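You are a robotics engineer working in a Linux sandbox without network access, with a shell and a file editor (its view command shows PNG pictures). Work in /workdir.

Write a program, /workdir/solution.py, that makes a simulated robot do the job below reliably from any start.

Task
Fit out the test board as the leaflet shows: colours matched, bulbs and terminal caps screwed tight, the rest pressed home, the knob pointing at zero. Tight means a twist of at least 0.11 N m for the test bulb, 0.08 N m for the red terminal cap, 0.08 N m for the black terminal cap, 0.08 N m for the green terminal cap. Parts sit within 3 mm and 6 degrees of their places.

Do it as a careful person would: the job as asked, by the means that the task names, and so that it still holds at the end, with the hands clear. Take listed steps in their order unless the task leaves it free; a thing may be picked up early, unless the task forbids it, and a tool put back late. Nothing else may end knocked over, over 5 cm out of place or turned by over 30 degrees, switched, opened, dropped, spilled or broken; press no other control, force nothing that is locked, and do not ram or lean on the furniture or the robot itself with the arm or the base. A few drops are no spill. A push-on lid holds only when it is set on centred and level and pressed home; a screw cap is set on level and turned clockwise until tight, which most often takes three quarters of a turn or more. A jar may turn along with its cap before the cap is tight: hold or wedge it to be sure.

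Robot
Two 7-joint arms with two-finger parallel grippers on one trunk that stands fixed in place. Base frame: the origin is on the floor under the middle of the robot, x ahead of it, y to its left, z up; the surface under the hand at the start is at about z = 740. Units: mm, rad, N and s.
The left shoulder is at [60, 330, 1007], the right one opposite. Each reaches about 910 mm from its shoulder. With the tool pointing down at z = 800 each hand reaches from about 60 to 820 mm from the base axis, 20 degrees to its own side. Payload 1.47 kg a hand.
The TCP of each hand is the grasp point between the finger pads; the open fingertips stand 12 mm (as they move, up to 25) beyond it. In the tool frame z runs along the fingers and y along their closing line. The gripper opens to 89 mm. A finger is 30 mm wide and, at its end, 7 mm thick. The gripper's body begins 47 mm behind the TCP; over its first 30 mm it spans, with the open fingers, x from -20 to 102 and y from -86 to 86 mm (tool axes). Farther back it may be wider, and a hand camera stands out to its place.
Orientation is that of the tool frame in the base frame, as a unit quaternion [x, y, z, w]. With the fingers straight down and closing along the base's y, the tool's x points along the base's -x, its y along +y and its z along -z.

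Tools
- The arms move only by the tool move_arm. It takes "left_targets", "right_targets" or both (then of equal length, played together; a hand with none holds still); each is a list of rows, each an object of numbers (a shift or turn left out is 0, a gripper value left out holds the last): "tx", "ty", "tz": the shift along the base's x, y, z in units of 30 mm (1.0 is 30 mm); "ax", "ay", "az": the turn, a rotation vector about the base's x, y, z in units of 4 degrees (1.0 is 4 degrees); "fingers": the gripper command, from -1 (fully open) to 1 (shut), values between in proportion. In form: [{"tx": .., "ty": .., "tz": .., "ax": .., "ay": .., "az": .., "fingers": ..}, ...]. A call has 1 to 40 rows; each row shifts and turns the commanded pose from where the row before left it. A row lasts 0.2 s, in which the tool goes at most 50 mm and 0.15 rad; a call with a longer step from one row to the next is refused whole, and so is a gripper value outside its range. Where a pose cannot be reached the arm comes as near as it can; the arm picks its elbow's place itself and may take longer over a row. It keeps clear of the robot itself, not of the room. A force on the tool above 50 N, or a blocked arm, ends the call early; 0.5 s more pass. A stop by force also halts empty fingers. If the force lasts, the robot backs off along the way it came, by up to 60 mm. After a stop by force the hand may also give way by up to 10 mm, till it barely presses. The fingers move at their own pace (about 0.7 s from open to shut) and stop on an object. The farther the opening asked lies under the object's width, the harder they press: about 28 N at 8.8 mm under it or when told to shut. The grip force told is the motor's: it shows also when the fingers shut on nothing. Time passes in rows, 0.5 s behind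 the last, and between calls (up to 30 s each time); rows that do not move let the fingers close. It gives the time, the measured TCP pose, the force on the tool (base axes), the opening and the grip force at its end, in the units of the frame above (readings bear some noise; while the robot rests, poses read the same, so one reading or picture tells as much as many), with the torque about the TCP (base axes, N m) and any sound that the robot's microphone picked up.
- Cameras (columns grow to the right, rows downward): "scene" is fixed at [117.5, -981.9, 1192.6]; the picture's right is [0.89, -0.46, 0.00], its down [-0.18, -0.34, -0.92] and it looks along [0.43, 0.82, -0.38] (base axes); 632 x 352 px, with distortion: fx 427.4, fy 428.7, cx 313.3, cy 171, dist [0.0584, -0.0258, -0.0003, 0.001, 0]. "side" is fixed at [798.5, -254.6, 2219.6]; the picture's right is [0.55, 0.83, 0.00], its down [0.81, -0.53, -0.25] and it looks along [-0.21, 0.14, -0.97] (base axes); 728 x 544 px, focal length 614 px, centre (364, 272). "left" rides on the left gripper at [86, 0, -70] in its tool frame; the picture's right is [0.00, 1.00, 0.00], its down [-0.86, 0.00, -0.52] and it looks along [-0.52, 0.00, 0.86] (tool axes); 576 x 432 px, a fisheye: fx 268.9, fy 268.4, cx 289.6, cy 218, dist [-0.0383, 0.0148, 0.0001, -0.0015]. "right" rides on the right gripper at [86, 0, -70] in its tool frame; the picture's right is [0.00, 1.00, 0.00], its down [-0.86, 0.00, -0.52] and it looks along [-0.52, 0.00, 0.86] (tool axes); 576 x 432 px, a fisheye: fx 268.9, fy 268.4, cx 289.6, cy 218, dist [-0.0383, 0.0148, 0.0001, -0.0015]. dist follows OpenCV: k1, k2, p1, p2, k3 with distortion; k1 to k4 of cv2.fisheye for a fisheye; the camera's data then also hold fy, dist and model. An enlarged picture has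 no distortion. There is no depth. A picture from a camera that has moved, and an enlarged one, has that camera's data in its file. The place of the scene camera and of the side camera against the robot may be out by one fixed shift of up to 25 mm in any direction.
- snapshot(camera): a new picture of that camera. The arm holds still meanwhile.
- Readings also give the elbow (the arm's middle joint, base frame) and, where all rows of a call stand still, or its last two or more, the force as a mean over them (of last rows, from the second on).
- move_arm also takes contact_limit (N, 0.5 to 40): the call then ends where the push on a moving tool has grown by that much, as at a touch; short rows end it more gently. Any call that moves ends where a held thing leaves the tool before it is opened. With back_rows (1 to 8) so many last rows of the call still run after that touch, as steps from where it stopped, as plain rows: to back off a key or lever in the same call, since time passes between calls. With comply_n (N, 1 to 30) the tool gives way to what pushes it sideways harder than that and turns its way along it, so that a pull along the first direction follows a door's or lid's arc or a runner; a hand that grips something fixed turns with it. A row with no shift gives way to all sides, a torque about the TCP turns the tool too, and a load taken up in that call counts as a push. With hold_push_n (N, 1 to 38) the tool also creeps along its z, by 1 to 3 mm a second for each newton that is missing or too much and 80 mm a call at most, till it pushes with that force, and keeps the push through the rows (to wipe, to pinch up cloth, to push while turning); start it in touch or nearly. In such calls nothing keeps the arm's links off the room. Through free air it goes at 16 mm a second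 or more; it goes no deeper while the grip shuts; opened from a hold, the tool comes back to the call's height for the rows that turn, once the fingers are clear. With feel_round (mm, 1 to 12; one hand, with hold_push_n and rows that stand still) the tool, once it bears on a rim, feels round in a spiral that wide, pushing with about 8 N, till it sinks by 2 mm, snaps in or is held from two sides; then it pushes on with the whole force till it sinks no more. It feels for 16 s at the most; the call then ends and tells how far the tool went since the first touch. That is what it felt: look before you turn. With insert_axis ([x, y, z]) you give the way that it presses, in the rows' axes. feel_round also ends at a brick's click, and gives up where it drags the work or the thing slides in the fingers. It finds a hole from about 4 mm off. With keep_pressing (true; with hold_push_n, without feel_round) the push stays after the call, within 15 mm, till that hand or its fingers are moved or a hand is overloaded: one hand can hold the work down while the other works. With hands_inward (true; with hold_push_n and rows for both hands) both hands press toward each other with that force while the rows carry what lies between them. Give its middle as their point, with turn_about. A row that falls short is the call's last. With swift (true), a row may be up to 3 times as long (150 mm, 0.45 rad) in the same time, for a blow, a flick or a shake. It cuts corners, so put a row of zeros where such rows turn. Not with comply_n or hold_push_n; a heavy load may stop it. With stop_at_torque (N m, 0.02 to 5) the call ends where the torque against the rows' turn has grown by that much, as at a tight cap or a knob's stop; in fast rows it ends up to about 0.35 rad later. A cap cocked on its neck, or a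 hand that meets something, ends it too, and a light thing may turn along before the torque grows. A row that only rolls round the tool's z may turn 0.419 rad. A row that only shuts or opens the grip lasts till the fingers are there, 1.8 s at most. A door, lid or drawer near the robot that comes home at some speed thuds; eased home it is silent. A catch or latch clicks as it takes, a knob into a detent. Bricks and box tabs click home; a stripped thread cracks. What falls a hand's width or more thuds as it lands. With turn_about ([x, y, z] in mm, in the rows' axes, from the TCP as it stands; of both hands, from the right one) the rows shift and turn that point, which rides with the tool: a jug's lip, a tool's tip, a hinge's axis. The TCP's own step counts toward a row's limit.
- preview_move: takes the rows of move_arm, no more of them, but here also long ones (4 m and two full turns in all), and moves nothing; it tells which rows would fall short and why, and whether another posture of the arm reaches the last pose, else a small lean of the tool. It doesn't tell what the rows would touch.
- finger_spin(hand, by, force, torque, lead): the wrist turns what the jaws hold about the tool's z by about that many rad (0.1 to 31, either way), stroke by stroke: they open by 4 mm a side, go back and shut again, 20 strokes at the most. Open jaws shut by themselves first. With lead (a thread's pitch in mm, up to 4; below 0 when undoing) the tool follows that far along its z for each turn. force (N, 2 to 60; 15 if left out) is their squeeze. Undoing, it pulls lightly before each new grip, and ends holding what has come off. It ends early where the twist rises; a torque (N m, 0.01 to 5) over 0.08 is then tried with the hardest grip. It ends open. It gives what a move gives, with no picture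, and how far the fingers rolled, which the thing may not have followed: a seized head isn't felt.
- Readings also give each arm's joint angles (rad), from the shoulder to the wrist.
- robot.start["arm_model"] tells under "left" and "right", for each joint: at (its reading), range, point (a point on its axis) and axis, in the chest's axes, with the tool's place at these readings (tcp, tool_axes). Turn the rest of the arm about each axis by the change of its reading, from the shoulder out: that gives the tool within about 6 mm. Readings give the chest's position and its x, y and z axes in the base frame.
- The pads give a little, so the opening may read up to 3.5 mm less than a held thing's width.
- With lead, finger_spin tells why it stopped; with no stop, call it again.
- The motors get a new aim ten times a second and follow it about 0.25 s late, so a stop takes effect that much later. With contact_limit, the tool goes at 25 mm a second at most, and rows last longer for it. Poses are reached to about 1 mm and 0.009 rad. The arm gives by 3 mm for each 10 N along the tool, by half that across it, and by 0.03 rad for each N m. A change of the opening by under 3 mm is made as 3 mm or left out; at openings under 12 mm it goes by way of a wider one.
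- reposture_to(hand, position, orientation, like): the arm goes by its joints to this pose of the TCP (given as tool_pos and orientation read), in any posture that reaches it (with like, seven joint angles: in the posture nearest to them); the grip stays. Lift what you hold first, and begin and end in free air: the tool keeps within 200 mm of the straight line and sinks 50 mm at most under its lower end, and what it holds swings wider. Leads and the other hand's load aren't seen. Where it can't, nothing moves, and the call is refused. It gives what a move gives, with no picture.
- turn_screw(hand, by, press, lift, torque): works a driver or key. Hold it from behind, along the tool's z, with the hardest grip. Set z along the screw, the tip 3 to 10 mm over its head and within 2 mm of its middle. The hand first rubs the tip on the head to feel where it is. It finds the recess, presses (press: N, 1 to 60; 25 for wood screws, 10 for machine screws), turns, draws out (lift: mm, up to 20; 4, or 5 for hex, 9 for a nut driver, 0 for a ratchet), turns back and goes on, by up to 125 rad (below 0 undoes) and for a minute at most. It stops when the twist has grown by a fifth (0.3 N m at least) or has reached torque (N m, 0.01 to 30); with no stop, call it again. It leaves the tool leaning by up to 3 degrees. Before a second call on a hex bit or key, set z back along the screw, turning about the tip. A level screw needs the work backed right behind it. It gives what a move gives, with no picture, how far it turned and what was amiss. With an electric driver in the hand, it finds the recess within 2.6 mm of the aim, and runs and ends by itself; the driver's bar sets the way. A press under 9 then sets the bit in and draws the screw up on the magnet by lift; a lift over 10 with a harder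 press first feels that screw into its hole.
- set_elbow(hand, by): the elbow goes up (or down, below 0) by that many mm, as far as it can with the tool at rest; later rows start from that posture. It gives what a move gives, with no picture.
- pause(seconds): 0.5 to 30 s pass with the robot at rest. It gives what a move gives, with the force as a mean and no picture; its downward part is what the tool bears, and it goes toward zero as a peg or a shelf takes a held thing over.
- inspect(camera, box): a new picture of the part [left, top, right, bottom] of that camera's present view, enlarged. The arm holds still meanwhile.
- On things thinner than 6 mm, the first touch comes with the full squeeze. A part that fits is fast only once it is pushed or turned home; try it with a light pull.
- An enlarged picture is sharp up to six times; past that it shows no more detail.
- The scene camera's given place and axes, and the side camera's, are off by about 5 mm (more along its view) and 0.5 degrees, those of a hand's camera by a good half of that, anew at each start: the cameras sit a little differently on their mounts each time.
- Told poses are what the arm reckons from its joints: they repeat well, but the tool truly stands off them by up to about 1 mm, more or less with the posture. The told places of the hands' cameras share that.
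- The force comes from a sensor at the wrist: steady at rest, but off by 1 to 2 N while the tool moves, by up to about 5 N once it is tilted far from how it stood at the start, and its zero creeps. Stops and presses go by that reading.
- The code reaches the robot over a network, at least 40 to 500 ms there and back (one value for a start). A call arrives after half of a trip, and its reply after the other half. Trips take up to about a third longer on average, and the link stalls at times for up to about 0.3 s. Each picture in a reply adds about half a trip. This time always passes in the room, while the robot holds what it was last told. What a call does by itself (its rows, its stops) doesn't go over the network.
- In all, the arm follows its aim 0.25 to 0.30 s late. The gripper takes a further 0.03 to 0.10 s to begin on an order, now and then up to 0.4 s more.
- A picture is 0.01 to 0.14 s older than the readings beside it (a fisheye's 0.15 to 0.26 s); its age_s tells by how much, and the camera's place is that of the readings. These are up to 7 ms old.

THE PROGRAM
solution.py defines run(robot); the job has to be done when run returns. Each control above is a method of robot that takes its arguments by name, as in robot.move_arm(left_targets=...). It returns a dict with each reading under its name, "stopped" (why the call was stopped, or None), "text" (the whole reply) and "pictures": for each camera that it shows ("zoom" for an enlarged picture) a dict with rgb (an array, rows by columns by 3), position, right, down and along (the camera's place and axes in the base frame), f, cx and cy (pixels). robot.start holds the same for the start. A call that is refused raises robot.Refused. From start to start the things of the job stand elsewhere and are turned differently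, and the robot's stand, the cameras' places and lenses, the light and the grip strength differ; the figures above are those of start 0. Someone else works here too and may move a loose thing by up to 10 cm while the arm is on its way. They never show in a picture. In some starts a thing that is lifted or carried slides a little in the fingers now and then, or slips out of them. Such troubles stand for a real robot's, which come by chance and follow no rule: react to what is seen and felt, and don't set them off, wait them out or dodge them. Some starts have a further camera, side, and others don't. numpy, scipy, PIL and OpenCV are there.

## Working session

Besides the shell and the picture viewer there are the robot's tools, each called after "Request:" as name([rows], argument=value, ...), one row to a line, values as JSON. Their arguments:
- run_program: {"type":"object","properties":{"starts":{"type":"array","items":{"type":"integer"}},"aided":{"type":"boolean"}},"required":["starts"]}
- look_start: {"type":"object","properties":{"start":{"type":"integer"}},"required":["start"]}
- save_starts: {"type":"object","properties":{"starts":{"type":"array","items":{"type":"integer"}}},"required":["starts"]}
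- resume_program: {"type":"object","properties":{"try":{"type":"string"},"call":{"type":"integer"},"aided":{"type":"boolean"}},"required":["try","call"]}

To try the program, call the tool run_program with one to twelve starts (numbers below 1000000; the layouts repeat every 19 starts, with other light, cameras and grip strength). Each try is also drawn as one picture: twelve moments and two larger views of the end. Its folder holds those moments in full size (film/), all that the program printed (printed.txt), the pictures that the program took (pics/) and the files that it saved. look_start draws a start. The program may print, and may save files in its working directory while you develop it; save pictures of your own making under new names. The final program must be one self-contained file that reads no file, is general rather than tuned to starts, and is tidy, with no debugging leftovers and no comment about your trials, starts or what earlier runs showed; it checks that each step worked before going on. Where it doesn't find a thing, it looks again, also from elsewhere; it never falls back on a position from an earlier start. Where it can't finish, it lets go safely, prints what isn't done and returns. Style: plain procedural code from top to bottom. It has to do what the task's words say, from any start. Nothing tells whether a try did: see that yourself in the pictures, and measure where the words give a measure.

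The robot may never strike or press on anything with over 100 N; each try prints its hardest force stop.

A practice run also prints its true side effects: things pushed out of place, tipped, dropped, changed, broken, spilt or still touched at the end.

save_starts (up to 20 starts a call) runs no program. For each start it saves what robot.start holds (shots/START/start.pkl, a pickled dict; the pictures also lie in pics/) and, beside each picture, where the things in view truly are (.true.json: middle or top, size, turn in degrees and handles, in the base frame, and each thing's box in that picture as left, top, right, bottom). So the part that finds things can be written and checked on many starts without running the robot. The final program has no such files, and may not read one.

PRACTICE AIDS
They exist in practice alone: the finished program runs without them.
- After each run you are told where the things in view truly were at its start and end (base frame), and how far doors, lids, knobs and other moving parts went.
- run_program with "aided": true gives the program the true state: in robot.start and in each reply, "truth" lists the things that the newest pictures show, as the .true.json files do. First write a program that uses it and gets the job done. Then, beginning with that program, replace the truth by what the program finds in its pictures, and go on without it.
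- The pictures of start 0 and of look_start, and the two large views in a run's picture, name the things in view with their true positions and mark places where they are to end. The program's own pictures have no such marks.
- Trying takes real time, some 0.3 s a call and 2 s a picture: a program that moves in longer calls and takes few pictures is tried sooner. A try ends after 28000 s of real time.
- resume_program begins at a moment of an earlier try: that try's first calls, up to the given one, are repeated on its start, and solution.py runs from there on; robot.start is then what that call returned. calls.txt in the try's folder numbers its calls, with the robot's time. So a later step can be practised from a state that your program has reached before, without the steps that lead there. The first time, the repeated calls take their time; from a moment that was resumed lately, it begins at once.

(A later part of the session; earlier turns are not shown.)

```bash
cd /workdir && cat dev/src/g_find.py
```

```text
# ---------------------------------------------------------------- finding the loose parts

PATCH_STEP = 1.25
GOOD_FIT = 1.05


def cast_onto(view, points, level):
    """Where points appear on a level plane as seen from a view's camera."""
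    camera = eye(view)[:3, 3]
    rays = points - camera
    return camera[:2] + rays[:, :2] * (camera[2] - level) / np.maximum(-rays[:, 2:], 15)


def shows(view, point, radius):
    """Whether a view takes in all that lies within a radius of a point."""
    pixels = project(view, point + radius * np.array([X, Y, -X, -Y]))
    return bool(((pixels > 0) & (pixels < view.rgb.shape[1::-1])).all())


def on_board(spot):
    return spot[2] > world.board[2, 3]


def evidence(view, spot, reach, known, sought):
    """The colours round a spot, seen from above, and where they tell nothing: off the table and at known bodies.

    For a spot on the board, only those of its bodies count that have the colour that is sought.
    """
    half = int((reach + 95) / PATCH_STEP)
    corner, shape = spot[:2] - half * PATCH_STEP, (2 * half + 1,) * 2
    rgb = overhead(view, view.rgb, corner, shape, PATCH_STEP, spot[2])
    usable = np.zeros(shape, np.uint8)
    paint(usable, (cast_onto(view, world.table_top, spot[2]) - corner)[:, ::-1] / PATCH_STEP, 1)
    bodies = [body for colour, body in world.clutter if colour == sought or not on_board(spot)]
    for hand, (place, width) in view.hands.items():
        bodies += [apply(place, body.points) for body in finger_solids(width) + PALM * (hand != view.hand)]
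    for body in bodies + [apply(part.pose, part.kind.corners) for part in known]:
        paint(usable, (cast_onto(view, body, spot[2]) - corner)[:, ::-1] / PATCH_STEP, 0)
    usable = np.float32(cv2.erode(usable, np.ones((3, 3))) * np.isfinite(rgb[..., 0]))
    tone, doubt = tones(view, np.nan_to_num(rgb)), int(on_board(spot))

    @lru_cache(None)
    def like(colour):
        return np.float32(np.maximum((1 + doubt) * likeness(tone, colour) - doubt, -1) * usable)

    return SimpleNamespace(view=view, corner=corner, level=spot[2], usable=usable, colour=like)


def match(kind, place, patches_seen, reach):
    """Slides a part's silhouettes over the patches. Gives the best pose, its score in square mm of
    matching colour, that score's share of the area in view, and the share of the area that is in view."""
    count = int(reach / PATCH_STEP)
    score, layers = np.zeros((2 * count + 1,) * 2, np.float32), []
    for patch in patches_seen:
        outlines = [(cast_onto(patch.view, apply(place, body.points), patch.level) - patch.corner) / PATCH_STEP
                    for body in kind.solids]
        low = np.maximum(np.vstack(outlines).min(0).astype(int), count)
        high = np.minimum(np.vstack(outlines).max(0).astype(int) + 2, len(patch.usable) - count)
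        if (high - low).min() < 2:
            continue
        masks = {body.colour: np.zeros(high - low, np.float32) for body in kind.solids}
        for body, points in zip(kind.solids, outlines):
            paint(masks[body.colour], (points - low)[:, ::-1], 1)
        window = np.s_[low[0] - count:high[0] + count, low[1] - count:high[1] + count]
        for colour, mask in masks.items():
            colours = patch.colour(colour)[window]
            if colour != kind.colour:
                mask, colours = mask * (1 - masks[kind.colour]), np.maximum(colours, -0.3)
            score += cv2.matchTemplate(colours, mask, cv2.TM_CCORR)
            layers.append((patch.usable[window], mask))
    i, j = np.unravel_index(score.argmax(), score.shape)
    in_view = sum((usable[i:i + len(mask), j:j + mask.shape[1]] * mask).sum() for usable, mask in layers)
    return SimpleNamespace(kind=kind, pose=shift(PATCH_STEP * np.array([i - count, j - count, 0])) @ place,
                           score=score.max() * PATCH_STEP ** 2 / len(patches_seen), share=score.max() / (in_view + 1),
                           in_view=in_view / (sum(mask.sum() for _, mask in layers) + 1))


def middle(part):
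    return apply(part.pose, part.kind.middle)


def laid(kind, attitude, spot, level):
    """The pose of a part in this attitude, with its middle over a spot and its lowest point at a level."""
    lowest = apply(attitude, kind.corners)[:, 2].min()
    return shift([*(spot[:2] - apply(attitude, kind.middle)[:2]), level - lowest]) @ attitude


def rack_distance(spot):
    """How far a spot lies outside the nearest rack; below 0 within it."""
    return min((-cv2.pointPolygonTest(np.float32(rack[::2, :2]), spot[:2].tolist(), True) for rack in world.racks),
               default=np.inf)


def levels_at(spot):
    """The heights over the table at which a part may rest at a spot."""
    if on_board(spot):
        return [BOARD_HEIGHT, BOARD_HEIGHT + 13]
    return [0] * bool(rack_distance(spot) > -25) + [RACK_HEIGHT] * bool(rack_distance(spot) < 10)


def usual_poses(kind, spot):
    """The ways in which a part mostly stands or lies at a spot."""
    if kind.small:
        ways = [(np.eye(4), level) for level in levels_at(spot)]
    else:
        rolls = (0, 90) if kind.family == "capacitor" else (0,)
        ways = [(turn(Z, yaw) @ turn(Y, tilt) @ turn(Z, roll), level)
                for yaw, tilt, roll, level in product(range(0, 360, 15), kind.rests, rolls, levels_at(spot))]
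        if not on_board(spot) and rack_distance(spot) < (45 if kind.family == "capacitor" else 15):
            yaws = (0,) if kind.round else range(0, 180, 15)
            ways += [(turn(Z, yaw), 4.5 if kind is BULB else RACK_HEIGHT + kind.bottom) for yaw in yaws]
    return [laid(kind, attitude, spot, world.table + level) for attitude, level in ways]


def tumbled_poses(kind, spot):
    """Poses of all attitudes at a spot, in coarse steps."""
    steps = product(range(0, 360, 30), range(0, 181, 30), (0,) if kind.round else (0, 45, 90, 135), levels_at(spot))
    return [laid(kind, turn(Z, yaw) @ turn(Y, tilt) @ turn(Z, roll), spot, world.table + level)
            for yaw, tilt, roll, level in steps if 0 < tilt < 180 or yaw < (1 if kind.round else 45)]


def level_axes(part):
    """Axes through a part's middle: z up, x along the part if it lies."""
    return frame(part.pose[:3, 2] if abs(part.pose[2, 2]) < 0.9 else part.pose[:3, 0], Z, middle(part))


def settle(part, views, spread=(2, 2, 0.3, 0.5, 0.5, 6)):
    """A part's pose fitted to the views, and how well it fits."""
    kind, sights, axes = part.kind, [(view, np.eye(4)) for view in views], level_axes(part)
    place, fit = refine(kind, part.pose, sights, axes, spread)
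    if kind.family == "capacitor":
        return refine(kind, find_pins(kind, place, views), sights, axes, (0.5, 0.5, 0.2, 0.5, 0.5, 1))
    if kind.small and (kind.family != "lens" or abs(place[2, 2]) > 0.95):
        place = find_bore(kind, place, views)
    return aim_pointer(place, views[0]) if kind is KNOB and place[2, 2] > 0.7 and views else place, fit


def examine(part, views):
    """Settles a part as it is, and also in those other ways to rest that look much alike."""
    kind, corners, options = part.kind, apply(part.pose, part.kind.corners), [settle(part, views)]
    if kind is LINK:
        reverse = settle(SimpleNamespace(kind=kind, pose=end_for_end(kind, part.pose)), views)
        return reverse if reverse[1] > options[0][1] + 0.15 else options[0]
    if not kind.small or options[0][1] < 0.3 or not any(in_plain_view(corners, view).mean() > 0.9 for view in views):
        return options[0]
    for tilt in kind.rests:
        for yaw in range(0, 360, 24 if 0 < tilt < 180 else 360):
            place = laid(kind, turn(Z, yaw) @ turn(Y, tilt), middle(part), corners[:, 2].min())
            place, fit = settle(SimpleNamespace(kind=kind, pose=place), views)
            options.append((place, fit - 0.07))
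    log("      examine", kind.name, np.array([fit for _, fit in options]))  #DBG
    merits = [fit + 0.3 * np.mean([np.clip(bore_score(kind, place, view), 0, 1) for view in views])
              for place, fit in options]
    return settle(SimpleNamespace(kind=kind, pose=options[np.argmax(merits)][0]), views)


def plausibility(part):
    """1 for a part that rests on something; less if it hovers, pierces the table or is sunk into something."""
    points, body = apply(part.pose, part.kind.points), apply(part.pose, part.kind.solids[0].points)
    sunk = np.mean(body[:, 2] < world.fixtures[cells(body)] - 2.5) + 0.5 * (points[:, 2].min() < world.table - 3)
    return max(1 - sunk, 0.1) * (0.8 if free(points - 3 * Z, 2) else 1)


def check_leaning(part, views):
    """Takes a part as leaning on something if that fits the views clearly better."""
    if len(views) > 1 and not part.kind.small:
        place, fit = settle(part, views, (3, 3, 4, 8, 10, 4))
        tilt = np.degrees(np.linalg.norm((place - part.pose)[:3, 2] if part.kind.round else twist(part.pose, place)))
        log("    leaning", part.kind.name, part.fit, fit, float(tilt), place[:3, 3] - part.pose[:3, 3])  #DBG
        sound = plausibility(SimpleNamespace(kind=part.kind, pose=place)) > 0.7 * plausibility(part)
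        if sound and fit > part.fit + (0.08 if tilt > 3 else 0.25):
            part.pose, part.fit = place, fit


def views_of(views, spot, radius, most=3):
    """The views that show a spot most nearly from above."""
    showing = [view for view in views if shows(view, spot, radius)] or [view for view in views if shows(view, spot, 0)]
    return sorted(showing, key=lambda view: -unit(eye(view)[:3, 3] - spot)[2])[:most]


def gather(views, spot, reach, known, colour):
    return [evidence(view, spot, reach, known, colour) for view in views_of(views, spot, 30)]


def matches(kinds, poses, views, spot, reach, known):
    """Kinds and poses whose silhouettes match the colours round a spot, those that explain most first."""
    patches_seen, found = gather(views, spot, reach, known, kinds[0].colour), []
    near = (slice(int(85 / PATCH_STEP), -int(85 / PATCH_STEP)),) * 2
    if sum(np.maximum(patch.colour(kinds[0].colour)[near], 0).sum() for patch in patches_seen) > 40 * len(patches_seen):
        for kind in kinds:
            rough = [match(kind, place, patches_seen, reach) for place in poses(kind, spot)]
            found += [match(kind, f.pose, patches_seen, 5) for f in sorted(rough, key=lambda f: -f.score)[:16]]
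    return sorted((f for f in found if f.share > 0.35 and f.in_view > 0.35 and f.score > 90
                   and all(np.linalg.norm(middle(f) - middle(part)) > 15 for part in known)), key=lambda f: -f.score)


def polish(found, patches_seen):
    """A match turned and lifted in ever finer steps for as long as its silhouettes match better."""
    for size in (1, 1, 0.5, 0.5):
        for change in size * np.diag([0, 0, 5, 12, 12, 12])[2:]:
            axes = level_axes(found)
            guesses = [axes @ small_move(way * change) @ inverse(axes) @ found.pose for way in (1, -1)]
            found = max(found, *(match(found.kind, place, patches_seen, 4) for place in guesses), key=lambda f: f.score)
    return found


def alike(first, second):
    """Whether two matches are of the same kind and in much the same attitude."""
    return (first.kind is second.kind and first.pose[:3, 2] @ second.pose[:3, 2] > 0.85
            and (first.kind.round or abs(first.pose[:3, 0] @ second.pose[:3, 0]) > 0.6))


def rivals(found):
    """The best few matches that differ from each other, of those that explain much the same as the first."""
    distinct = []
    for f in found:
        if (f.score > 0.65 * found[0].score and not any(alike(f, other) for other in distinct)
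                and np.linalg.norm((middle(f) - middle(found[0]))[:2]) < found[0].kind.radius):
            distinct.append(f)
    return distinct[:5]


def explanations(kinds, views, spot, reach, known):
    """What the largest thing round a spot may be, as kinds with poses, the likeliest first.

    Tumbled poses are tried where no usual one fits well, and have to fit better.
    """
    found = matches(kinds, usual_poses, views, spot, reach, known)
    if found:
        spot, reach = np.r_[middle(found[0])[:2], spot[2]], found[0].kind.radius
        found = rivals(matches(kinds, usual_poses, views, spot, reach, known))
    for f in found:
        f.pose, f.fit = examine(f, views_of(views, middle(f), f.kind.radius))
    for f in sorted(found, key=lambda f: -f.fit * np.sqrt(f.score))[:1]:
        check_leaning(f, views_of(views, middle(f), f.kind.radius))
    if all(f.fit < GOOD_FIT for f in found) and len(views_of(views, spot, 30)) > 1:
        for f in rivals(matches(kinds, tumbled_poses, views, spot, reach, known)):
            f = polish(f, gather(views, np.r_[middle(f)[:2], spot[2]], 20, known, f.kind.colour))
            for spread in ((2, 2, 3, 8, 8, 8), (1, 1, 1.5, 4, 4, 4)):
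                f.pose, f.fit = settle(f, views_of(views, middle(f), f.kind.radius), spread)
            f.fit -= 0.15
            f.tumbled = True  #DBG
            found.append(f)
    for f in found:
        f.merit = f.fit * plausibility(f) * np.sqrt(f.score / max(other.score for other in found))
        log("    maybe", "T" * hasattr(f, "tumbled"), f.kind.name, middle(f), "axis", f.pose[:3, 2], "score", float(f.score), float(f.share), float(f.in_view), "fit", f.fit, "pl", float(plausibility(f)), "merit", float(f.merit))  #DBG
    return sorted(found, key=lambda f: -f.merit)


def spots_of(views, colour):
    """Where the views show a colour on the open table: spots, each with how far the colour reaches round it."""
    open_table = footprint(world.table_top) & (world.fixtures < world.table + RACK_HEIGHT + 1)
    images = [likeness(tones(view, view.rgb), colour) for view in views]
    mask = np.any([mosaic(views, images, world.table + level) > 0.2 for level in (10, 30, 55)], axis=0)
    for patch in patches(opened(~opened(~mask, 3) & open_table, 4), 90):
        tiles = np.maximum(np.ceil(np.ptp(patch, axis=0) / 80), 1)
        tile_of = np.minimum((patch - patch.min(0)) // (np.ptp(patch, axis=0) / tiles + 0.01), tiles - 1) @ [100, 1]
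        for points in (patch[tile_of == tile] for tile in np.unique(tile_of)):
            yield np.r_[(points.min(0) + points.max(0)) / 2, world.table + 12], np.ptp(points, axis=0).max() / 2 + 4


def detect(views, kinds, known):
    """The parts of these kinds, each kind as often as it is listed, that the views show besides the known ones.

    The board is searched only for what is not found on the table.
    """
    things, chosen = [], []
    board_spots = [(apply(world.board, [x, y, 12]), 64) for x in (-57, 57) for y in (-123, 0, 123)]
    for colour in sorted({kind.colour for kind in kinds}):
        wanted = [kind for kind in kinds if kind.colour == colour]
        sorts = [kind for kind in KINDS if any(kind is k for k in wanted)]
        for spot, reach in [*spots_of(views, colour), *board_spots]:
            for _ in range(3):
                if on_board(spot) and sum(t[0].kind.colour == colour and t[0].fit > 0.7 for t in things) >= len(wanted):
                    break
                thing = explanations(sorts, views, spot, reach, known + [thing[0] for thing in things])
                if not thing or thing[0].fit < (0.52 if on_board(spot) else 0.45):
                    break
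                things.append(thing)
    worth, best = np.zeros((len(things), len(kinds))), {}
    for (row, thing), (column, kind) in product(enumerate(things), enumerate(kinds)):
        best[row, column] = next((part for part in thing if part.kind is kind and part.fit > 0.45), None)
        if best[row, column] is not None:
            worth[row, column] = best[row, column].merit * np.sqrt(max(part.share for part in thing))
    for part in filter(None, (best[pair] for pair in zip(*linear_sum_assignment(-worth)))):
        chosen.append(SimpleNamespace(kind=part.kind, pose=part.pose, fit=part.fit, grip={}, done=False, setbacks=0))
        log("  found", part.kind.name, middle(part), "axis", part.pose[:3, 2], "share", float(part.share), "fit", part.fit)  #DBG
    return chosen
```

```bash
cd /workdir && cat dev/src/e_scene.py dev/src/d_views.py
```

```text
# ---------------------------------------------------------------- colours

# Bounds of log(red / green), log(green / blue) and log brightness.
COLOURS = {"table": ((0.2, 0.56), (-0.05, 0.23), (0, 9)),
           "cream": ((-0.06, 0.12), (0.09, 0.3), (4.7, 9)),
           "wood": ((0.06, 0.42), (0.24, 0.7), (0, 9)),
           "black": ((-0.16, 0.19), (-0.16, 0.19), (0, 4.9)),
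           "white": ((-0.15, 0.18), (-0.15, 0.18), (4.55, 9)),
           "metal": ((-0.16, 0.2), (-0.16, 0.19), (0, 9)),
           "brass": ((-0.05, 0.55), (0.24, 2), (0, 9)),
           "red": ((0.56, 3), (-0.1, 0.42), (0, 9)),
           "orange": ((0.12, 1.2), (0.4, 3), (0, 9)),
           "yellow": ((-0.15, 0.24), (0.43, 3), (0, 9)),
           "green": ((-3, -0.22), (0.15, 2), (0, 9)),
           "blue": ((-2, -0.1), (-2, -0.12), (0, 9))}
TABLE_TONE = (0.37, 0.09)


def tones(view, rgb):
    red, green, blue = np.moveaxis(np.log(rgb[..., :3] + np.float32(4)), -1, 0)
    cast = world.cast[view.hand]
    return np.stack([red - green - cast[0], green - blue - cast[1], (red + green + blue) / 3], -1)


def likeness(tone, colour):
    """From 1, well within the colour's bounds, to -1, well outside them."""
    low, high = np.float32(COLOURS[colour]).T
    inside = np.minimum(tone - low, high - tone) / np.float32([0.05, 0.05, 0.15])
    return np.clip(np.minimum(np.minimum(inside[..., 0], inside[..., 1]), inside[..., 2]), -1, 1)


def balance_colours(views):
    """Measures each camera's colour cast on the table top."""
    for hand in HANDS:
        world.cast[hand] = (0.0, 0.0)
        tone = np.vstack([tones(v, v.rgb[::8, ::8]).reshape(-1, 3) for v in views if v.hand == hand])
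        world.cast[hand] = (np.median(tone[likeness(tone, "table") > 0, :2], axis=0) - TABLE_TONE).tolist()


def overhead(view, image, corner, shape, step, level):
    """A view's image laid onto a level grid whose rows run along x; NaN where it shows nothing."""
    lens = np.array([[view.f, 0, view.centre[0]], [0, view.f, view.centre[1]], [0, 0, 1]])
    grid = np.array([[0, step, corner[0]], [step, 0, corner[1]], [0, 0, level], [0, 0, 1]])
    return cv2.warpPerspective(np.float32(image), lens @ inverse(eye(view))[:3] @ grid, shape[::-1],
                               flags=cv2.INTER_LINEAR | cv2.WARP_INVERSE_MAP, borderValue=(np.nan,) * 4)


def mosaic(views, images, level, combine=np.add):
    """The views' images over the whole map: their mean, or their least or greatest; -1 where none shows."""
    total, count = np.zeros(MAP_SHAPE, np.float32), np.zeros(MAP_SHAPE, np.float32)
    for view, image in zip(views, images):
        layer = overhead(view, image, MAP_CORNER, MAP_SHAPE, CELL, level)
        shown = np.isfinite(layer)
        total = np.where(shown, np.where(count > 0, combine(total, layer), layer), total)
        count += shown
    return np.where(count > 0, total / (np.maximum(count, 1) if combine is np.add else 1), -1)


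def colour_mosaic(views, colour, level, combine=np.add):
    return mosaic(views, (likeness(tones(v, v.rgb), colour) for v in views), level, combine)


def patches(mask, least_area):
    """The connected patches of a map, largest first, each as its points' x and y."""
    count, labels, stats, _ = cv2.connectedComponentsWithStats(np.uint8(mask))
    return [np.float32(MAP_CORNER + CELL * np.argwhere(labels == k))
            for k in sorted(range(1, count), key=lambda k: -stats[k, 4]) if stats[k, 4] * CELL ** 2 >= least_area]


def paint(image, points, value):
    """Fills the convex hull of points given as column and row."""
    hull = cv2.convexHull(np.int32(np.clip(points, -8000, 8000) * 16))
    return cv2.fillConvexPoly(image, hull, value, shift=4)


def footprint(points):
    return paint(np.zeros(MAP_SHAPE, np.uint8), (points[:, 1::-1] - MAP_CORNER[::-1]) / CELL, 1) > 0


def opened(mask, size):
    return cv2.morphologyEx(np.uint8(mask), cv2.MORPH_OPEN, np.ones((size, size))) > 0


# ---------------------------------------------------------------- the board and the cameras

def find_board(views):
    """Roughly: where a cream rectangle of the board's size fits best."""
    cream = np.float32(colour_mosaic(views, "cream", world.table + BOARD_HEIGHT))
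    best = -np.inf
    for yaw in range(-20, 21, 2):
        pattern = np.zeros((200, 240), np.float32)
        for grow, value in ((14, -1), (0, 1)):
            corners = apply(turn(Z, yaw), box((-108 - grow, 108 + grow), (-178 - grow, 178 + grow), (0,)))
            paint(pattern, corners[:, 1::-1] / CELL + [120, 100], value)
        score = cv2.matchTemplate(cream, pattern, cv2.TM_CCORR)
        if score.max() > best:
            best, spot = score.max(), np.unravel_index(score.argmax(), score.shape)
            centre = MAP_CORNER + CELL * np.add(spot, [100, 120])
            world.board = shift([*centre, world.table + BOARD_HEIGHT]) @ turn(Z, yaw)


def peak(score):
    """Where a map is highest, to a fraction of a cell."""
    i, j = np.add(np.unravel_index(score[1:-1, 1:-1].argmax(), np.subtract(score.shape, 2)), 1)
    return [i, j] + np.clip([(a - c) / (2 * min(a + c - 2 * b, -1e-9))
                             for a, b, c in (score[i - 1:i + 2, j], score[i, j - 1:j + 2])], -1, 1)


def find_holes(view, reach):
    """The board's empty holes in a view, as their numbers and pixels."""
    step, places, scores = 0.25, apply(world.board, HOLES), {}
    pattern = -np.float32(np.clip(2.2 - step * np.hypot(*np.mgrid[-18:19, -18:19]), 0, 0.4))
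    count = int(reach / step)
    grey = view.rgb.mean(2)
    for number, place in enumerate(places):
        patch = overhead(view, grey, place[:2] - step * (count + 18), (2 * count + 37,) * 2, step, place[2])
        if np.isfinite(patch).all():
            scores[number] = cv2.matchTemplate(patch, pattern, cv2.TM_CCOEFF_NORMED)
    if len(scores) < 8:
        return [], []
    near = np.hypot(*(np.moveaxis(np.indices((2 * count + 1,) * 2), 0, -1) - peak(sum(scores.values()))).T).T < 8
    numbers = [n for n, score in scores.items() if score[near].max() > 0.6]
    spots = [places[n] + [*(step * (peak(np.where(near, scores[n], -1)) - count)), 0] for n in numbers]
    return numbers, project(view, np.reshape(spots, (-1, 3)))


def small_move(change):
    """The pose for three shifts in mm and a rotation vector in degrees."""
    return pose(Rotation.from_rotvec(np.radians(change[3:])).as_matrix(), change[:3])


def true_up(views):
    """Fits the board's pose and the cameras' mounting errors to the holes; the arms may stand a little off."""
    rough, values = world.board, np.zeros(16)
    for reach in (10, 4):
        seen = [(view, *find_holes(view, reach)) for view in views]
        seen = [sight for sight in seen if len(sight[1]) >= 8]
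        if min(sum(sight[0].hand == hand for sight in seen) for hand in HANDS) < 2:
            return False

        def misfit(values):
            world.board = rough @ small_move(np.r_[values[:3], 0, 0, values[3]])
            world.mount_error = {"left": small_move(values[4:10]), "right": small_move(values[10:16])}
            pixels = [(project(view, apply(world.board, HOLES[numbers]) + off) - spots).ravel() / 0.4
                      for (view, numbers, spots), off in zip(seen, values[16:].reshape(-1, 3))]
            return np.concatenate(pixels + [values[16:] / 0.4, values[2:3] / 0.7,
                                            values[4:16] / np.tile([3, 3, 3, 0.4, 0.4, 0.4], 2)])

        fit = least_squares(misfit, np.r_[values[:16], np.zeros(3 * len(seen))], loss="soft_l1", max_nfev=30)
        values, error = fit.x, np.median(np.abs(misfit(fit.x)))
        log("true_up", len(seen), sum(len(s[1]) for s in seen), error, world.board[:3, 3], values[3:16], np.abs(values[16:]).max())  #DBG
    world.table = world.board[2, 3] - BOARD_HEIGHT
    return error < 1.5


# ---------------------------------------------------------------- the other fixtures

RACK_HEIGHT = 16.0
LEAFLET_HEIGHT = 275.0
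LEAFLET_SLOPE = 2.2


def prism(corners, low, high):
    return np.array([(x, y, z) for x, y in corners for z in (low, high)])


def find_leaflet(views, on_table):
    """The ends of the leaflet's foot: the straight near edge of the large white patch, left end last."""
    white = colour_mosaic(views, "white", world.table, np.maximum) > 0
    bare = colour_mosaic(views, "table", world.table, np.maximum) > 0
    x = MAP_CORNER[0] + CELL * np.arange(MAP_SHAPE[0])[:, None]
    found = patches(opened(white & ~bare & on_table & (x > world.board[0, 3] + 120), 5), 15000)
    if not found:
        return None
    front = np.array([(found[0][found[0][:, 1] == y, 0].min(), y) for y in np.unique(found[0][:, 1])])
    lines = [np.polyfit(*front[[k, k + 40]].T[::-1], 1) for k in range(0, len(front) - 40, 3)]
    on_line = max((np.abs(np.polyval(line, front[:, 1]) - front[:, 0]) < 3 for line in lines), key=np.sum)
    line = np.polyfit(*front[on_line].T[::-1], 1)
    return np.array([[np.polyval(line, y), y, world.table] for y in front[on_line, 1][[0, -1]]])


def map_fixtures(views):
    """Finds the table's edges, the racks and the leaflet, and draws them and the board into the map of heights."""
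    table = patches(opened(colour_mosaic(views, "table", world.table) > 0.3, 5), 3000)
    (near, right), (far, left) = np.percentile(np.vstack(table), [0.02, 99.98], axis=0)
    world.table_top = box((near, far), (right, left), (world.table,))
    on_table = footprint(world.table_top)
    world.clutter = [(colour, apply(world.board, body)) for colour, body in BOARD_BODIES]
    rim = footprint(apply(world.board, box((-121, 121), (-191, 191), (0,))))
    wood = ~opened(colour_mosaic(views, "wood", world.table + RACK_HEIGHT - 1) < 0.4, 5)
    world.racks = []
    ground = np.moveaxis(np.indices(MAP_SHAPE), 0, -1) * CELL + MAP_CORNER
    fixtures = np.where(ground[..., 0] > far - 10, world.table + 900, world.table)
    foot = find_leaflet(views, on_table)
    if foot is not None:
        along, width = unit(foot[1] - foot[0]), np.linalg.norm(foot[1] - foot[0])
        leaflet = frame(np.cross(along, Z), Z, foot[0])
        back, across = np.moveaxis((ground - foot[0, :2]) @ leaflet[:2, :2], -1, 0)
        covered = (back > -2) & (across > -4) & (across < width + 4)
        rise = np.clip(LEAFLET_SLOPE * (back + 4), 0, LEAFLET_HEIGHT)
        fixtures = np.maximum(fixtures, world.table + covered * rise)
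        sheet = [(-2, 0), (LEAFLET_HEIGHT / LEAFLET_SLOPE, LEAFLET_HEIGHT), (230, LEAFLET_HEIGHT), (230, 0)]
        world.clutter.append(("white", apply(leaflet, [(x, y, z) for x, z in sheet for y in (-4, width + 4)])))
        wood &= ~covered
    for patch in patches(opened(wood & on_table & ~rim, 15), 4000):
        world.racks.append(prism(cv2.boxPoints(cv2.minAreaRect(patch)), world.table, world.table + RACK_HEIGHT))
    for body in [apply(world.board, body) for _, body in BOARD_BODIES] + world.racks:
        fixtures = np.maximum(fixtures, footprint(body) * body[:, 2].max())
    world.fixtures = np.float32(fixtures)
    log("table", near, far, right, left, "leaflet", None if foot is None else foot[:, :2].ravel(), "racks", [np.r_[r.mean(0)[:2], np.ptp(r, axis=0)[:2]] for r in world.racks])  #DBG
    redraw()


def get_bearings():
    """Surveys the table, finds the board, trues up the cameras on it and maps the fixtures. Gives the views."""
    views = survey()
    balance_colours(views)
    find_board(views)
    map_fixtures(views)
    close_ups = []
    for distance in (200, 250):
        holes = apply(world.board, HOLES.mean(0))
        for hand in HANDS[::-1]:
            outward = unit((holes - SHOULDER[hand]) * [1, 1, 0])
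            for yaw, lean in ((-110, 0 * Z), (-40, 0.5 * np.cross(outward, Z)), (0, 0.5 * outward), (110, 0 * Z)):
                close_ups.append(look(holes, 105, distance, lean - Z, [hand], yaw))
            rest(hand)
        if true_up(views + [view for view in close_ups if view is not None]):
            map_fixtures(views)
            return views
    raise Setback("the board was not found")


# ---------------------------------------------------------------- pictures

def camera_pose(picture):
    return frame(picture["right"], picture["along"], picture["position"])


def photo(hand, target, radius):
    """An enlarged picture from a hand's camera of what lies within a radius round a point."""
    lens = world.robot.start["pictures"][hand]
    x, y, z = apply(inverse(tool(hand) @ world.mount[hand] @ world.mount_error[hand]), target)
    off_axis = np.arctan2(np.hypot(x, y), z)
    pixel = [lens["cx"], lens["cy"]] + lens["f"] * off_axis * (1 + lens["dist"][0] * off_axis ** 2) * unit([x, y])
    half = np.clip(lens["f"] * np.arctan2(radius, np.linalg.norm([x, y, z])), 40, 150)
    pixel = np.clip(pixel, half, np.array(lens["rgb"].shape[1::-1]) - half)
    picture = call("inspect", camera=hand, box=[int(v) for v in np.r_[pixel - half, pixel + half]])["pictures"]["zoom"]
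    return SimpleNamespace(hand=hand, rgb=picture["rgb"], f=picture["f"], told=camera_pose(picture),
                           centre=np.array([picture["cx"], picture["cy"]]),
                           hands={h: (tool(h), max(round(opening(h)), 0)) for h in HANDS})


def eye(view):
    return view.told @ world.mount_error[view.hand]


def project(view, points):
    local = apply(inverse(eye(view)), points)
    return view.f * local[..., :2] / np.maximum(local[..., 2:], 1.0) + view.centre


def viewpoint(hand, target, direction, distance, outward, pitch):
    """The tool pose whose camera looks at a target along a direction, pitched off the tool's z."""
    place = frame(outward, direction) @ turn(Y, pitch)
    return shift(target - distance * unit(direction) - apply(place, world.mount[hand][:3, 3])) @ place


def look(target, radius, distance, direction=-Z, hands=HANDS, yaw=0):
    """Moves a camera to look at a point, as nearly along the direction as it can, and takes a picture."""
    choices = []
    for hand, tilt, side, spin, pitch in product(hands, (0, 14, 28, 42), range(0, 360, 45), (0, -50, 50), (14, 26, 2)):
        if tilt or not side:
            along = -Z * np.cos(np.radians(tilt)) + heading(side) * np.sin(np.radians(tilt))
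            outward = apply(turn(Z, yaw + spin), target - SHOULDER[hand]) * [1, 1, 0]
            cost = (np.degrees(np.arccos(np.clip(along @ unit(direction), -1, 1))) + abs(spin) / 4 + abs(pitch - 14) / 4
                    + np.linalg.norm(target - tool(hand)[:3, 3]) / 100)
            choices.append((cost, hand, along, outward, pitch))
    tried = 0
    for _, hand, along, outward, pitch in sorted(choices, key=lambda choice: choice[0]):
        place = viewpoint(hand, target, along, distance, outward, pitch)
        q = posture(hand, place)
        if q is not None and fits(hand, place, q, outline(hand, OPEN), ROOMY) and tried < 4:
            tried += 1
            with suppress(Setback):
                travel(hand, place, OPEN)
                return photo(hand, target, radius)
            log("look failed", target)  #DBG
    return None


def survey():
    """Pictures of the whole table from above, each place from two sides; each survey from other spots."""
    views, aside = [], 45 * heading(135 * world.surveys) * bool(world.surveys)
    world.surveys += 1
    for hand in HANDS:
        rest(OTHER[hand])
        for column, y in enumerate((80, 240, 400, 560)):
            for x in (320, 550, 780)[::1 if column % 2 == 0 else -1]:
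                views.append(look(aside + [x, SIDE[hand] * y, world.table], 180, 370, hands=[hand]))
    return [view for view in views if view is not None]


def begin(robot):
    """What is known before anything has been looked at: whatever stands far off may be tall."""
    world.robot, world.readings, world.sounds = robot, robot.start, []
    world.steps, world.parts, world.held = list(STEPS), [], dict.fromkeys(HANDS)
    world.to_look_at, world.failed_grasps, world.not_done = [], [], []
    world.surveys, world.survey_due = 0, False
    world.mount = {h: inverse(tool(h)) @ camera_pose(robot.start["pictures"][h]) for h in HANDS}
    world.mount_error = {h: np.eye(4) for h in HANDS}
    world.cast = dict.fromkeys(HANDS, (0.0, 0.0))
    world.table = 740.0
    x = MAP_CORNER[0] + CELL * np.arange(MAP_SHAPE[0])
    profile = np.interp(x, [560, 720, 860, 862], [100, 280, 280, 900])
    world.fixtures = np.tile(world.table + profile[:, None], (1, MAP_SHAPE[1])).astype(np.float32)
    redraw()
```

```bash
cd /workdir && cat dev/src/b_shapes.py; cat dev/evaldrop.py; cat dev/e20.py; cat dev/build.py
```

```text
# ---------------------------------------------------------------- shapes, made of convex solids

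def solid(points, colour=None):
    """The convex hull of the points, with its planes and its edges and the two faces at each."""
    points = np.asarray(points, float)
    hull = ConvexHull(points)
    ends, faces = [], []
    for face, (corners, neighbours) in enumerate(zip(hull.simplices, hull.neighbors)):
        for k, neighbour in enumerate(neighbours):
            normals = hull.equations[[face, neighbour], :3]
            if face < neighbour and normals[0] @ normals[1] < 0.9999:
                ends.append(points[np.delete(corners, k)])
                faces.append(normals)
    return SimpleNamespace(points=points[hull.vertices], planes=np.unique(hull.equations.round(4), axis=0),
                           triangles=points[hull.simplices], ends=np.array(ends), faces=np.array(faces),
                           colour=colour)


def box(x, y, z):
    return np.array(list(product(x, y, z)), float)


def lathe(profile, y=0.0, sides=24):
    """Points of a round body about an axis along z; the profile lists radius and height."""
    return np.array([r * heading(360 * k / sides) + [0, y, z] for r, z in profile for k in range(sides)])


def surface(solids, spacing):
    """Points all over the solids, about that far apart."""
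    points = []
    for a, b, c in np.vstack([s.triangles for s in solids]):
        count = int(max(np.linalg.norm(b - a), np.linalg.norm(c - a), np.linalg.norm(c - b)) / spacing) + 2
        i, j = np.triu_indices(count)
        points.append(a + np.outer(i, b - c) / (count - 1) + np.outer(j, c - a) / (count - 1))
    points = np.vstack(points)
    return points[np.unique((points / spacing).round(), axis=0, return_index=True)[1]]


def tip(width):
    """How far the fingertips stand beyond the TCP at this opening."""
    return np.sqrt(55 ** 2 - (width / 2 - 9) ** 2) - 29.9


@lru_cache(None)
def finger_solids(width):
    inner, end = width / 2, tip(width)
    knuckle, level = 50 + 0.41 * width, -32 - 0.41 * width
    link = [(inner + 2, end - 40), (inner + 18, end - 42), (knuckle, level), (knuckle, level - 18), (15, -70)]
    finger = [box((-15, 15), (inner, inner + 7.5), (end - 40, end)),
              box((-8, 8), (inner + 7, inner + 13), (end - 42, end - 10)),
              np.array([(x, y, z) for x in (-13, 13) for y, z in link])]
    return [solid(points * [1, side, 1]) for points in finger for side in (1, -1)]


PALM = [solid(np.vstack([box((-21, 30), (-53, 53), (-47, -75)), lathe([(42, -120), (42, -160)], sides=8)])),
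        solid(box((-57, -28), (-14, 14), (-78, -122))),
        solid(np.vstack([box((70, 112), (-17, 17), (-64, -100)), box((30, 40), (-17, 17), (-110, -150))]))]

PALM_POINTS = surface(PALM, 8.0)


@lru_cache(None)
def pad_points(width):
    return surface(finger_solids(width)[:4], 2.5)


@lru_cache(None)
def hand_points(width):
    """The hand's surface in the tool frame: dense at the fingers, sparser behind them."""
    return np.vstack([pad_points(width), surface(finger_solids(width)[4:], 6.0), PALM_POINTS])


def edge_samples(solids):
    """Points about a millimetre apart on all edges, with direction, the faces beside them and their solid."""
    rows = []
    for number, body in enumerate(solids):
        for (a, b), faces in zip(body.ends, body.faces):
            length = np.linalg.norm(b - a)
            count = max(round(length), 1)
            rows += [np.r_[a + (b - a) * (k + 0.5) / count, unit(b - a), faces.ravel(), length / count, number]
                     for k in range(count)]
    rows = np.array(rows)
    return SimpleNamespace(points=rows[:, :3], along=rows[:, 3:6], faces=rows[:, 6:12].reshape(-1, 2, 3),
                           length=rows[:, 12], solid=rows[:, 13].astype(int))


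# ---------------------------------------------------------------- the parts and the board
# A part's z runs up its axis from the face that meets its seat; its pins lie along its y.

def make_kind(name, family, solids, shank, hold, rim, waists, rests=(90,)):
    """Heights on the axis: a hand that passes the part on keeps under shank, one that sets it in comes down to
    hold, one that only moves it takes a waist. At rim above its seat it may first meet it.
    The rests are the tilts of its axis at which it can stay on the table."""
    corners = np.vstack([s.points for s in solids])
    low, high = corners.min(0), corners.max(0)
    return SimpleNamespace(name=name, family=family, solids=solids, colour=solids[0].colour, corners=corners,
                           points=surface(solids, 1.8), edges=edge_samples(solids), rests=rests,
                           shank=shank, hold=hold, rim=rim, waists=waists, round=family not in ("fuse", "link"),
                           small=high[2] < 20, bottom=low[2], top=high[2], middle=(low + high) / 2,
                           radius=np.linalg.norm(corners - (low + high) / 2, axis=1).max())


def pins(radius, length, spacing, colour):
    profile = [(0.45 * radius, -length), (radius, radius - length), (radius, 1)]
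    return [solid(lathe(profile, y, 10), colour) for y in (-spacing, spacing)]


def arc(centre, radius, height, first=0, step=14):
    """The profile of a dome about a point on the axis, from that many degrees above its widest part."""
    return [(radius * np.cos(a), centre + height * np.sin(a)) for a in np.radians(np.arange(first, 90.1, step))]


def slab(x, y, z, rounding):
    """A box about the z axis with rounded edges."""
    core = box((rounding - x, x - rounding), (rounding - y, y - rounding), (z[0] + rounding, z[1] - rounding))
    ball = lathe(arc(0, rounding, rounding, -90, 30), sides=12)
    return np.unique((core[:, None] + ball).reshape(-1, 3).round(6), axis=0)


FUSE = make_kind("fuse", "fuse",
                 [solid(slab(12, 27, (0, 9), 1.8), "white"), solid(slab(7, 21, (6, 24), 3), "white")]
                 + [solid(box((-0.75, 0.75), (y - 4, y + 4), (-12, 1)), "brass") for y in (-15, 15)],
                 shank=9, hold=11, rim=12, waists=[4.5], rests=[108])
BULB = make_kind("bulb", "bulb",
                 [solid(lathe(arc(51.8, 22.7, 22.9, -42) + [(12.5, 28)]), "white"),
                  solid(lathe([(13, 23), (14, 31)]), "white"), solid(lathe([(4, 0), (13, 4.5), (13, 24)]), "metal")],
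                 shank=22, hold=44, rim=21, waists=[52, 10], rests=[79])
LINK = make_kind("link", "link", [solid(slab(6, 14.5, (0, 22), 3), "black")] + pins(2, 12, 9.5, "metal"),
                 shank=9, hold=4, rim=12, waists=[11, 6, 16])
CAPACITORS = [make_kind(colour + " capacitor", "capacitor",
                        [solid(lathe([(r - 0.5, 0), (r, 0.8), (r, top - 1.2), (r - 1.2, top)]), colour)]
                        + pins(1.5, 9, 6, "brass"), shank=top - 26, hold=top - 24, rim=9, waists=[top / 2, 9, top - 9])
              for colour, r, top in (("black", 12.5, 46), ("yellow", 13.5, 50), ("blue", 15, 52), ("red", 16, 56))]
KNOB = make_kind("knob", "knob", [solid(lathe([(16, 0), (16, 17.2), (13.8, 18.8)]), "black")],
                 shank=7, hold=4, rim=10.5, waists=[9], rests=[90, 0, 180])
LENSES = [make_kind(colour + " lens", "lens", [solid(lathe([(8.5, 0)] + arc(11.2, 8.5, 5)), colour)],
                    shank=4, hold=2.5, rim=8.3, waists=[5], rests=[90, 0, 180, 147]) for colour in ("orange", "green")]
CAPS = [make_kind(colour + " terminal cap", "cap", [solid(lathe([(9.4, 0), (9.4, 15.5), (8.6, 18)]), colour)],
                  shank=7, hold=5, rim=11.5, waists=[9], rests=[90, 0, 180]) for colour in ("red", "black", "green")]
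KINDS = [FUSE, BULB, *CAPACITORS, LINK, KNOB, *LENSES, *CAPS]

# The board's frame lies in the middle of its face, x away from the robot.
BOARD_HEIGHT = 32.0
BOARD_HALF = (114, 184)  # of its depth and of its width
COLUMNS = (148, 92, 36, -20)
OUT, IN = -77.5, -58.5  # the two places of a link

# The leaflet's steps in their order: the kind of part and its pose on the board.
STEPS = ([(FUSE, shift([72, y, 18]) @ turn(Z, 90)) for y in (-90, -145)]
         + [(BULB, shift([74, y, 6.5])) for y in (140, 60)]
         + [(kind, shift([6, y, 14.1])) for kind, y in zip(CAPACITORS, COLUMNS)]
         + [(LINK, shift([x, y, 16.4]) @ turn(Z, 90)) for x, y in zip((OUT, IN, IN, OUT), COLUMNS)]
         + [(KNOB, shift([-8, -94, 4.5]))]
         + [(kind, shift([x, -156, 3])) for kind, x in zip(LENSES, (12, -26))]
         + [(kind, shift([-74, y, 10])) for kind, y in zip(CAPS, (-72, -116, -160))])

HOLES = np.array([(x, y, 16.45) for x in (-49, -68, -87) for y in COLUMNS]
                 + [(6, y + side, 14.15) for side in (-6, 6) for y in COLUMNS])

# The radius and height of what has a part's colour at its seat.
SEAT_MARKS = {"capacitor": [(22, 0.1)], "lens": [(13, 0.1)], "cap": [(11, 10), (3, 21.5)]}

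# The board and what stands on it, each body with its colour.
BOARD_BODIES = ([("cream", box(*np.outer(BOARD_HALF, (-1, 1)), (-BOARD_HEIGHT, 0)))]
                + [(colour, box((50, 98), (-44, 4), (0, 12))) for colour in ("black", "white")]
                + [("white", box((-11, 11), (183 * side, 207 * side), (-BOARD_HEIGHT, -26))) for side in (-1, 1)]
                + [("white", box((-96, -40), (y - 9, y + 9), (0, 16))) for y in COLUMNS]
                + [("white", box((42, 102), (y - 15, y + 15), (0, 18))) for y in (-90, -145)]
                + [(colour, lathe([(radius, 0), (radius, height)], y) + x * X) for colour, x, y, radius, height in
                   [("black", 6, y, 17, 14) for y in COLUMNS]
                   + [(colour, 74, y, r, 27.5) for y in (140, 60) for colour, r in (("white", 22), ("orange", 15))]
                   + [("white", -8, -94, 4, 15), ("white", 12, -156, 6, 11.5), ("white", -26, -156, 6, 11.5)]
                   + [(kind.colour, *seat[:2, 3], *size)
                      for kind, seat in STEPS for size in SEAT_MARKS.get(kind.family, ())]])
import sys; sys.path.insert(0,'/workdir/dev')
from drops import *
import time
def prepare(e):
    for k in ('board','table','table_top','racks','cast'): setattr(W,k,e[k])
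    W.mount_error=e['me']
    W.clutter=[(c,S.apply(W.board,b)) for c,b in S.BOARD_BODIES]+[('white',e['clutter'][-1])]
    fx=np.full(S.MAP_SHAPE,W.table)
    for body in [b for _,b in W.clutter[:-1]]+W.racks: fx=np.maximum(fx,S.footprint(body)*body[:,2].max())
    fx=np.maximum(fx,S.footprint(W.clutter[-1][1])*(W.table+20))
    W.fixtures=np.float32(fx)
    W.parts=[S.SimpleNamespace(kind=K[n],pose=P) for n,P in e['known']]; S.redraw(); return list(W.parts)
if __name__=='__main__':
  for a in sys.argv[1:]:
    n,*calls=map(int,a.split(':')); ims=[]; S.DBG.file=open(f'/tmp/drop{n}.txt','w',buffering=1); found=[]
    for e in drops(f'runs/024_start{n}'):
        known=prepare(e); t=time.time()
        if calls and e['call'] not in calls: continue
        S.log('=====',e['call'],e['kind'],e['true'])
        P=S.detect(e['V'],[K[e['kind']]],known+found); found+=P
        print(n,e['call'],e['kind'],'%.1fs'%(time.time()-t),[(S.middle(p).round(0).tolist() if e['true'] is None else (S.middle(p)-e['true']).round(1).tolist(),p.pose[:3,2].round(2).tolist(),round(p.fit,2)) for p in P],flush=True)
        for p in P: ims+=[label(draw(v,p.kind,p.pose,150),f"{e['call']} {p.fit:.2f}") for v in S.views_of(e['V'],S.middle(p),p.kind.radius)[:2]]
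    mont(ims,12,f'pics/drop{n}.png')
plain_present, plain_survey_again, DROPPED = present, survey_again, set()


def present(giver):
    step = len(world.steps)
    if step not in DROPPED:
        DROPPED.add(step)
        variant = (step + int(abs(world.robot.start["left_tool_pos"][0]) * 10)) % 3
        place = meeting(giver)
        own = place @ presented(giver)
        spot = [np.array([430.0, 0]), own[:2, 3], np.clip(world.board[:2, 3], -100, 600)][variant]
        travel(giver, shift(np.r_[spot - own[:2, 3], 0]) @ place)
        log("DROP", variant, world.held[giver].kind.name, "|", int(spot[0] - world.table_top[:, 0].min()), int(over_board(np.r_[spot, 0])), spot)
        set_fingers(giver, opening(giver) + 22)
        set_fingers(giver, 0)
        check_held(giver)
    plain_present(giver)


def survey_again():
    plain_survey_again()
    world.surveys += 1


plain_persist = persist


def persist(step, *a):
    if a and a[0].small and a[0] is not LINK:
        return True
    if a and a[0] is KNOB:
        return True
    result = plain_persist(step, *a)
    log("RESULT", a and a[0].name, result)
    return result


import builtins


def print(*words, **k):
    if words[0] != "Setback:":
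        builtins.print(*words, **k)
import sys,glob,re
final='final' in sys.argv
s=''.join(open(f).read() for f in sorted(glob.glob('/workdir/dev/src/*.py')))
if final: s=''.join(l for l in s.splitlines(True) if '#DBG' not in l)
else:
    for a in sys.argv[1:]: s+='\n\n'+open(a).read()
    s+=open('/workdir/dev/dbg.py').read()
open('/workdir/solution.py','w').write(s)
compile(s,'solution.py','exec'); print(len(s.splitlines()),'lines')
```

```bash
cd /workdir && cat dev/dbg.py dev/drops.py dev/ev.py dev/lg.sh dev/slips.py; ls runs/055_start18 | head; ls runs/055_start18/pics | wc -l
```

```text
import pickle, traceback, time, os
np.set_printoptions(precision=2, suppress=True, linewidth=200)
DBG = SimpleNamespace(file=None, views=[], calls=0, events=[])


def log(*words):
    if DBG.file is None:
        DBG.file = open("log.txt" if os.path.basename(os.getcwd()) != "workdir" else "/tmp/log.txt", "w", buffering=1)
    t = getattr(world, "readings", {}).get("time", 0)
    print(f"[{DBG.calls} {t:.0f}]", *[f"{w:.2f}" if isinstance(w, float) else w for w in words], file=DBG.file)


def record(name, arguments, reply):
    DBG.calls += 1
    extra = " | ".join(l for l in reply["text"].split("\n") if not l.startswith(("left_", "right_", "chest", "time", "left joints", "right joints", "stops so far")))
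    if name != "inspect" and (extra.strip() or name not in ("move_arm", "reposture_to") or len(arguments) > 1 and name == "move_arm"):
        hand = arguments.get("hand") or ("left" if "left_targets" in arguments else "right")
        log("   >", name, hand, {k: v for k, v in arguments.items() if "targets" not in k and k not in ("hand", "like", "position", "orientation", "insert_axis")}, tool(hand)[:3, 3], "F", reply.get(hand + "_ft_force"),
            "w", opening(hand), extra.replace("; the commanded pose now lies on the row's line, as far along as the tool got", "")[:260])


def record_view(view):
    view.call = DBG.calls
    view.number = len(DBG.views)
    DBG.views.append(SimpleNamespace(**{k: v for k, v in vars(view).items() if k != "rgb"}))


plain_photo = photo


def photo(*arguments):
    view = plain_photo(*arguments)
    record_view(view)
    return view


def event(name, **data):
    with open("events.pkl" if os.path.basename(os.getcwd()) != "workdir" else "/tmp/events.pkl", "ab") as f:
        pickle.dump(dict(name=name, call=DBG.calls, **data), f)


job = run


def run(robot):
    try:
        job(robot)
    except Exception:
        log(traceback.format_exc())
        print(traceback.format_exc()[-600:])
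    pickle.dump(dict(views=DBG.views, mount=world.mount, mount_error=world.mount_error), open("views.pkl", "wb"))
    print("cpu", round(time.process_time()))
import sys; sys.path.insert(0,'/workdir/dev')
from ev import *
NAME={'test bulb':'bulb','fuse carrier':'fuse','shorting link':'link','regulator knob':'knob'}
def drops(run):
    get=setup(run); out=[]
    for e in events(run):
        if e['name']=='drop':
            e['V']=[get(k) for k in e['views']]; e['run']=run
            c=[np.array(t['centre']) for t in e['truth'] if NAME.get(t['name'],t['name'])==e['kind']]
            c=[p for p in c if not any(n==e['kind'] and np.linalg.norm(S.apply(P,K[n].middle)-p)<8 for n,P in e['known'])]
            e['true']=c[0] if c else None; e['cast']=dict(W.cast); e['me']=W.mount_error; out.append(e)
    return out
def crop(v,c,r,size):
    u=S.project(v,c); k=size/(2*r*v.f/S.apply(S.inverse(S.eye(v)),c)[2])
    return cv2.warpAffine(v.rgb,np.array([[k,0,size/2-k*u[0]],[0,k,size/2-k*u[1]]]),(size,size),flags=cv2.INTER_CUBIC)
if __name__=='__main__':
    ims=[]
    for n in (0,3,8,16):
        for e in drops(f'runs/024_start{n}'):
            c=e['true'] if e['true'] is not None else e['spot']
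            ims.append(label(crop(e['V'][0],c,K[e['kind']].radius*1.6 if e['true'] is not None else 90,170),f"{n} {e['call']} {e['kind']} {'' if e['true'] is None else round(c[2])}"))
    mont(ims,10,'pics/a.png')
import sys; sys.path.insert(0,'/workdir/dev')
from data import *
K={k.name:k for k in S.KINDS}
def events(run):
    out=[]
    with open(run+'/events.pkl','rb') as f:
        while True:
            try: out.append(pickle.load(f))
            except EOFError: return out
def setup(run):
    W.fixtures=np.full(S.MAP_SHAPE,740,np.float32)
    V=load(run); files=sorted(glob.glob(run+'/pics/*_zoom.png'),key=lambda f:int(f.split('/')[-1].split('_')[0]))
    def get(k):
        V[k].rgb=cv2.imread(files[k])[:,:,::-1].copy(); return V[k]
    me=W.mount_error; W.cast={}; S.balance_colours([get(k) for k in range(24)]); W.mount_error=me
    return get
def label(im,t): cv2.putText(im,t,(2,11),0,0.38,(255,255,0),1,cv2.LINE_AA); return im
if __name__=='__main__':
    run,size,cols=sys.argv[1],int(sys.argv[2]),int(sys.argv[3]); get=setup(run); calls=[int(a) for a in sys.argv[4:]]
    ims=[label(draw(get(k),K[e['kind']],e['pose'],size),f"{e['call']} {e['name']} {e['fit']:.2f}") for e in events(run) if e['call'] in calls for k in e['views']]
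    mont(ims,cols,'/workdir/pics/a.png')
#!/bin/bash
grep -vE "swing|maybe|leaning|found|stock|true_up" $1/log.txt | sed -e 's/stopped in row [0-9]* ([a-z]* hand): //; s/the force on the tool changed by as much as was asked/TOUCH/; s/; the commanded pose is now the measured one//; s/it sank and bears again, or is held from two sides/SANK/; s/the [a-z]* tool went since the first touch/went/; s/> move_arm//; s/.contact_limit.: /cl/; s/.hold_push_n.: /push/; s/.feel_round.: /feel/; s/stops so far: [0-9]*, the hardest at [0-9]* N//; s/  */ /g' | cut -c1-200
import glob,re,numpy as np
vec=lambda s:np.array([float(x) for x in s.split()])
for f in sorted(glob.glob('/workdir/runs/0[234]*/log.txt')):
    L=open(f).read().split('\n'); picks=0
    for i,l in enumerate(L):
        picks+=' PICK ' in l
        if 'SETBACK' in l and 'slipped out' in l:
            name=re.search(r'the (.*) slipped',l).group(1)
            js=[k for k in range(i) if ' PICK ' in L[k]]
            if not js: continue
            j=js[-1]
            p0=vec(re.search(r'\] PICK[^\[]*\[([^\]]*)\]',L[j]).group(1))
            g=[k for k in range(j,i) if 'contact_limit' in L[k]]
            ct=lambda k:tuple(map(int,re.match(r'\[(\d+) (\d+)\]',L[k]).groups()))
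            d=[k for k in range(j,i) if 'left the tool' in L[k] or 'thud' in L[k]]
            at=re.search(r'\} \[([^\]]*)\]',L[d[0]]).group(1) if d else None
            nx=[k for k in range(i,len(L)) if re.search(r' (PICK|DRAG) '+name,L[k])]
            p1=vec(re.search(r'\] (?:PICK|DRAG)[^\[]*\[([^\]]*)\]',L[nx[0]]).group(1)) if nx else None
            e=ct(d[0] if d else i); s=ct(g[0]) if g else ct(j)
            print(f[14:-8].replace('_start','/'),name[:12],'pick#',picks,'touches',len(g),'dcall',e[0]-s[0],'dt',e[1]-s[1],p0.round().astype(int)[:2],None if at is None else vec(at).round().astype(int),None if p1 is None else p1.round().astype(int))
calls.txt
events.pkl
film
film.png
log.txt
pics
printed.txt
solution.py
views.pkl
738
```

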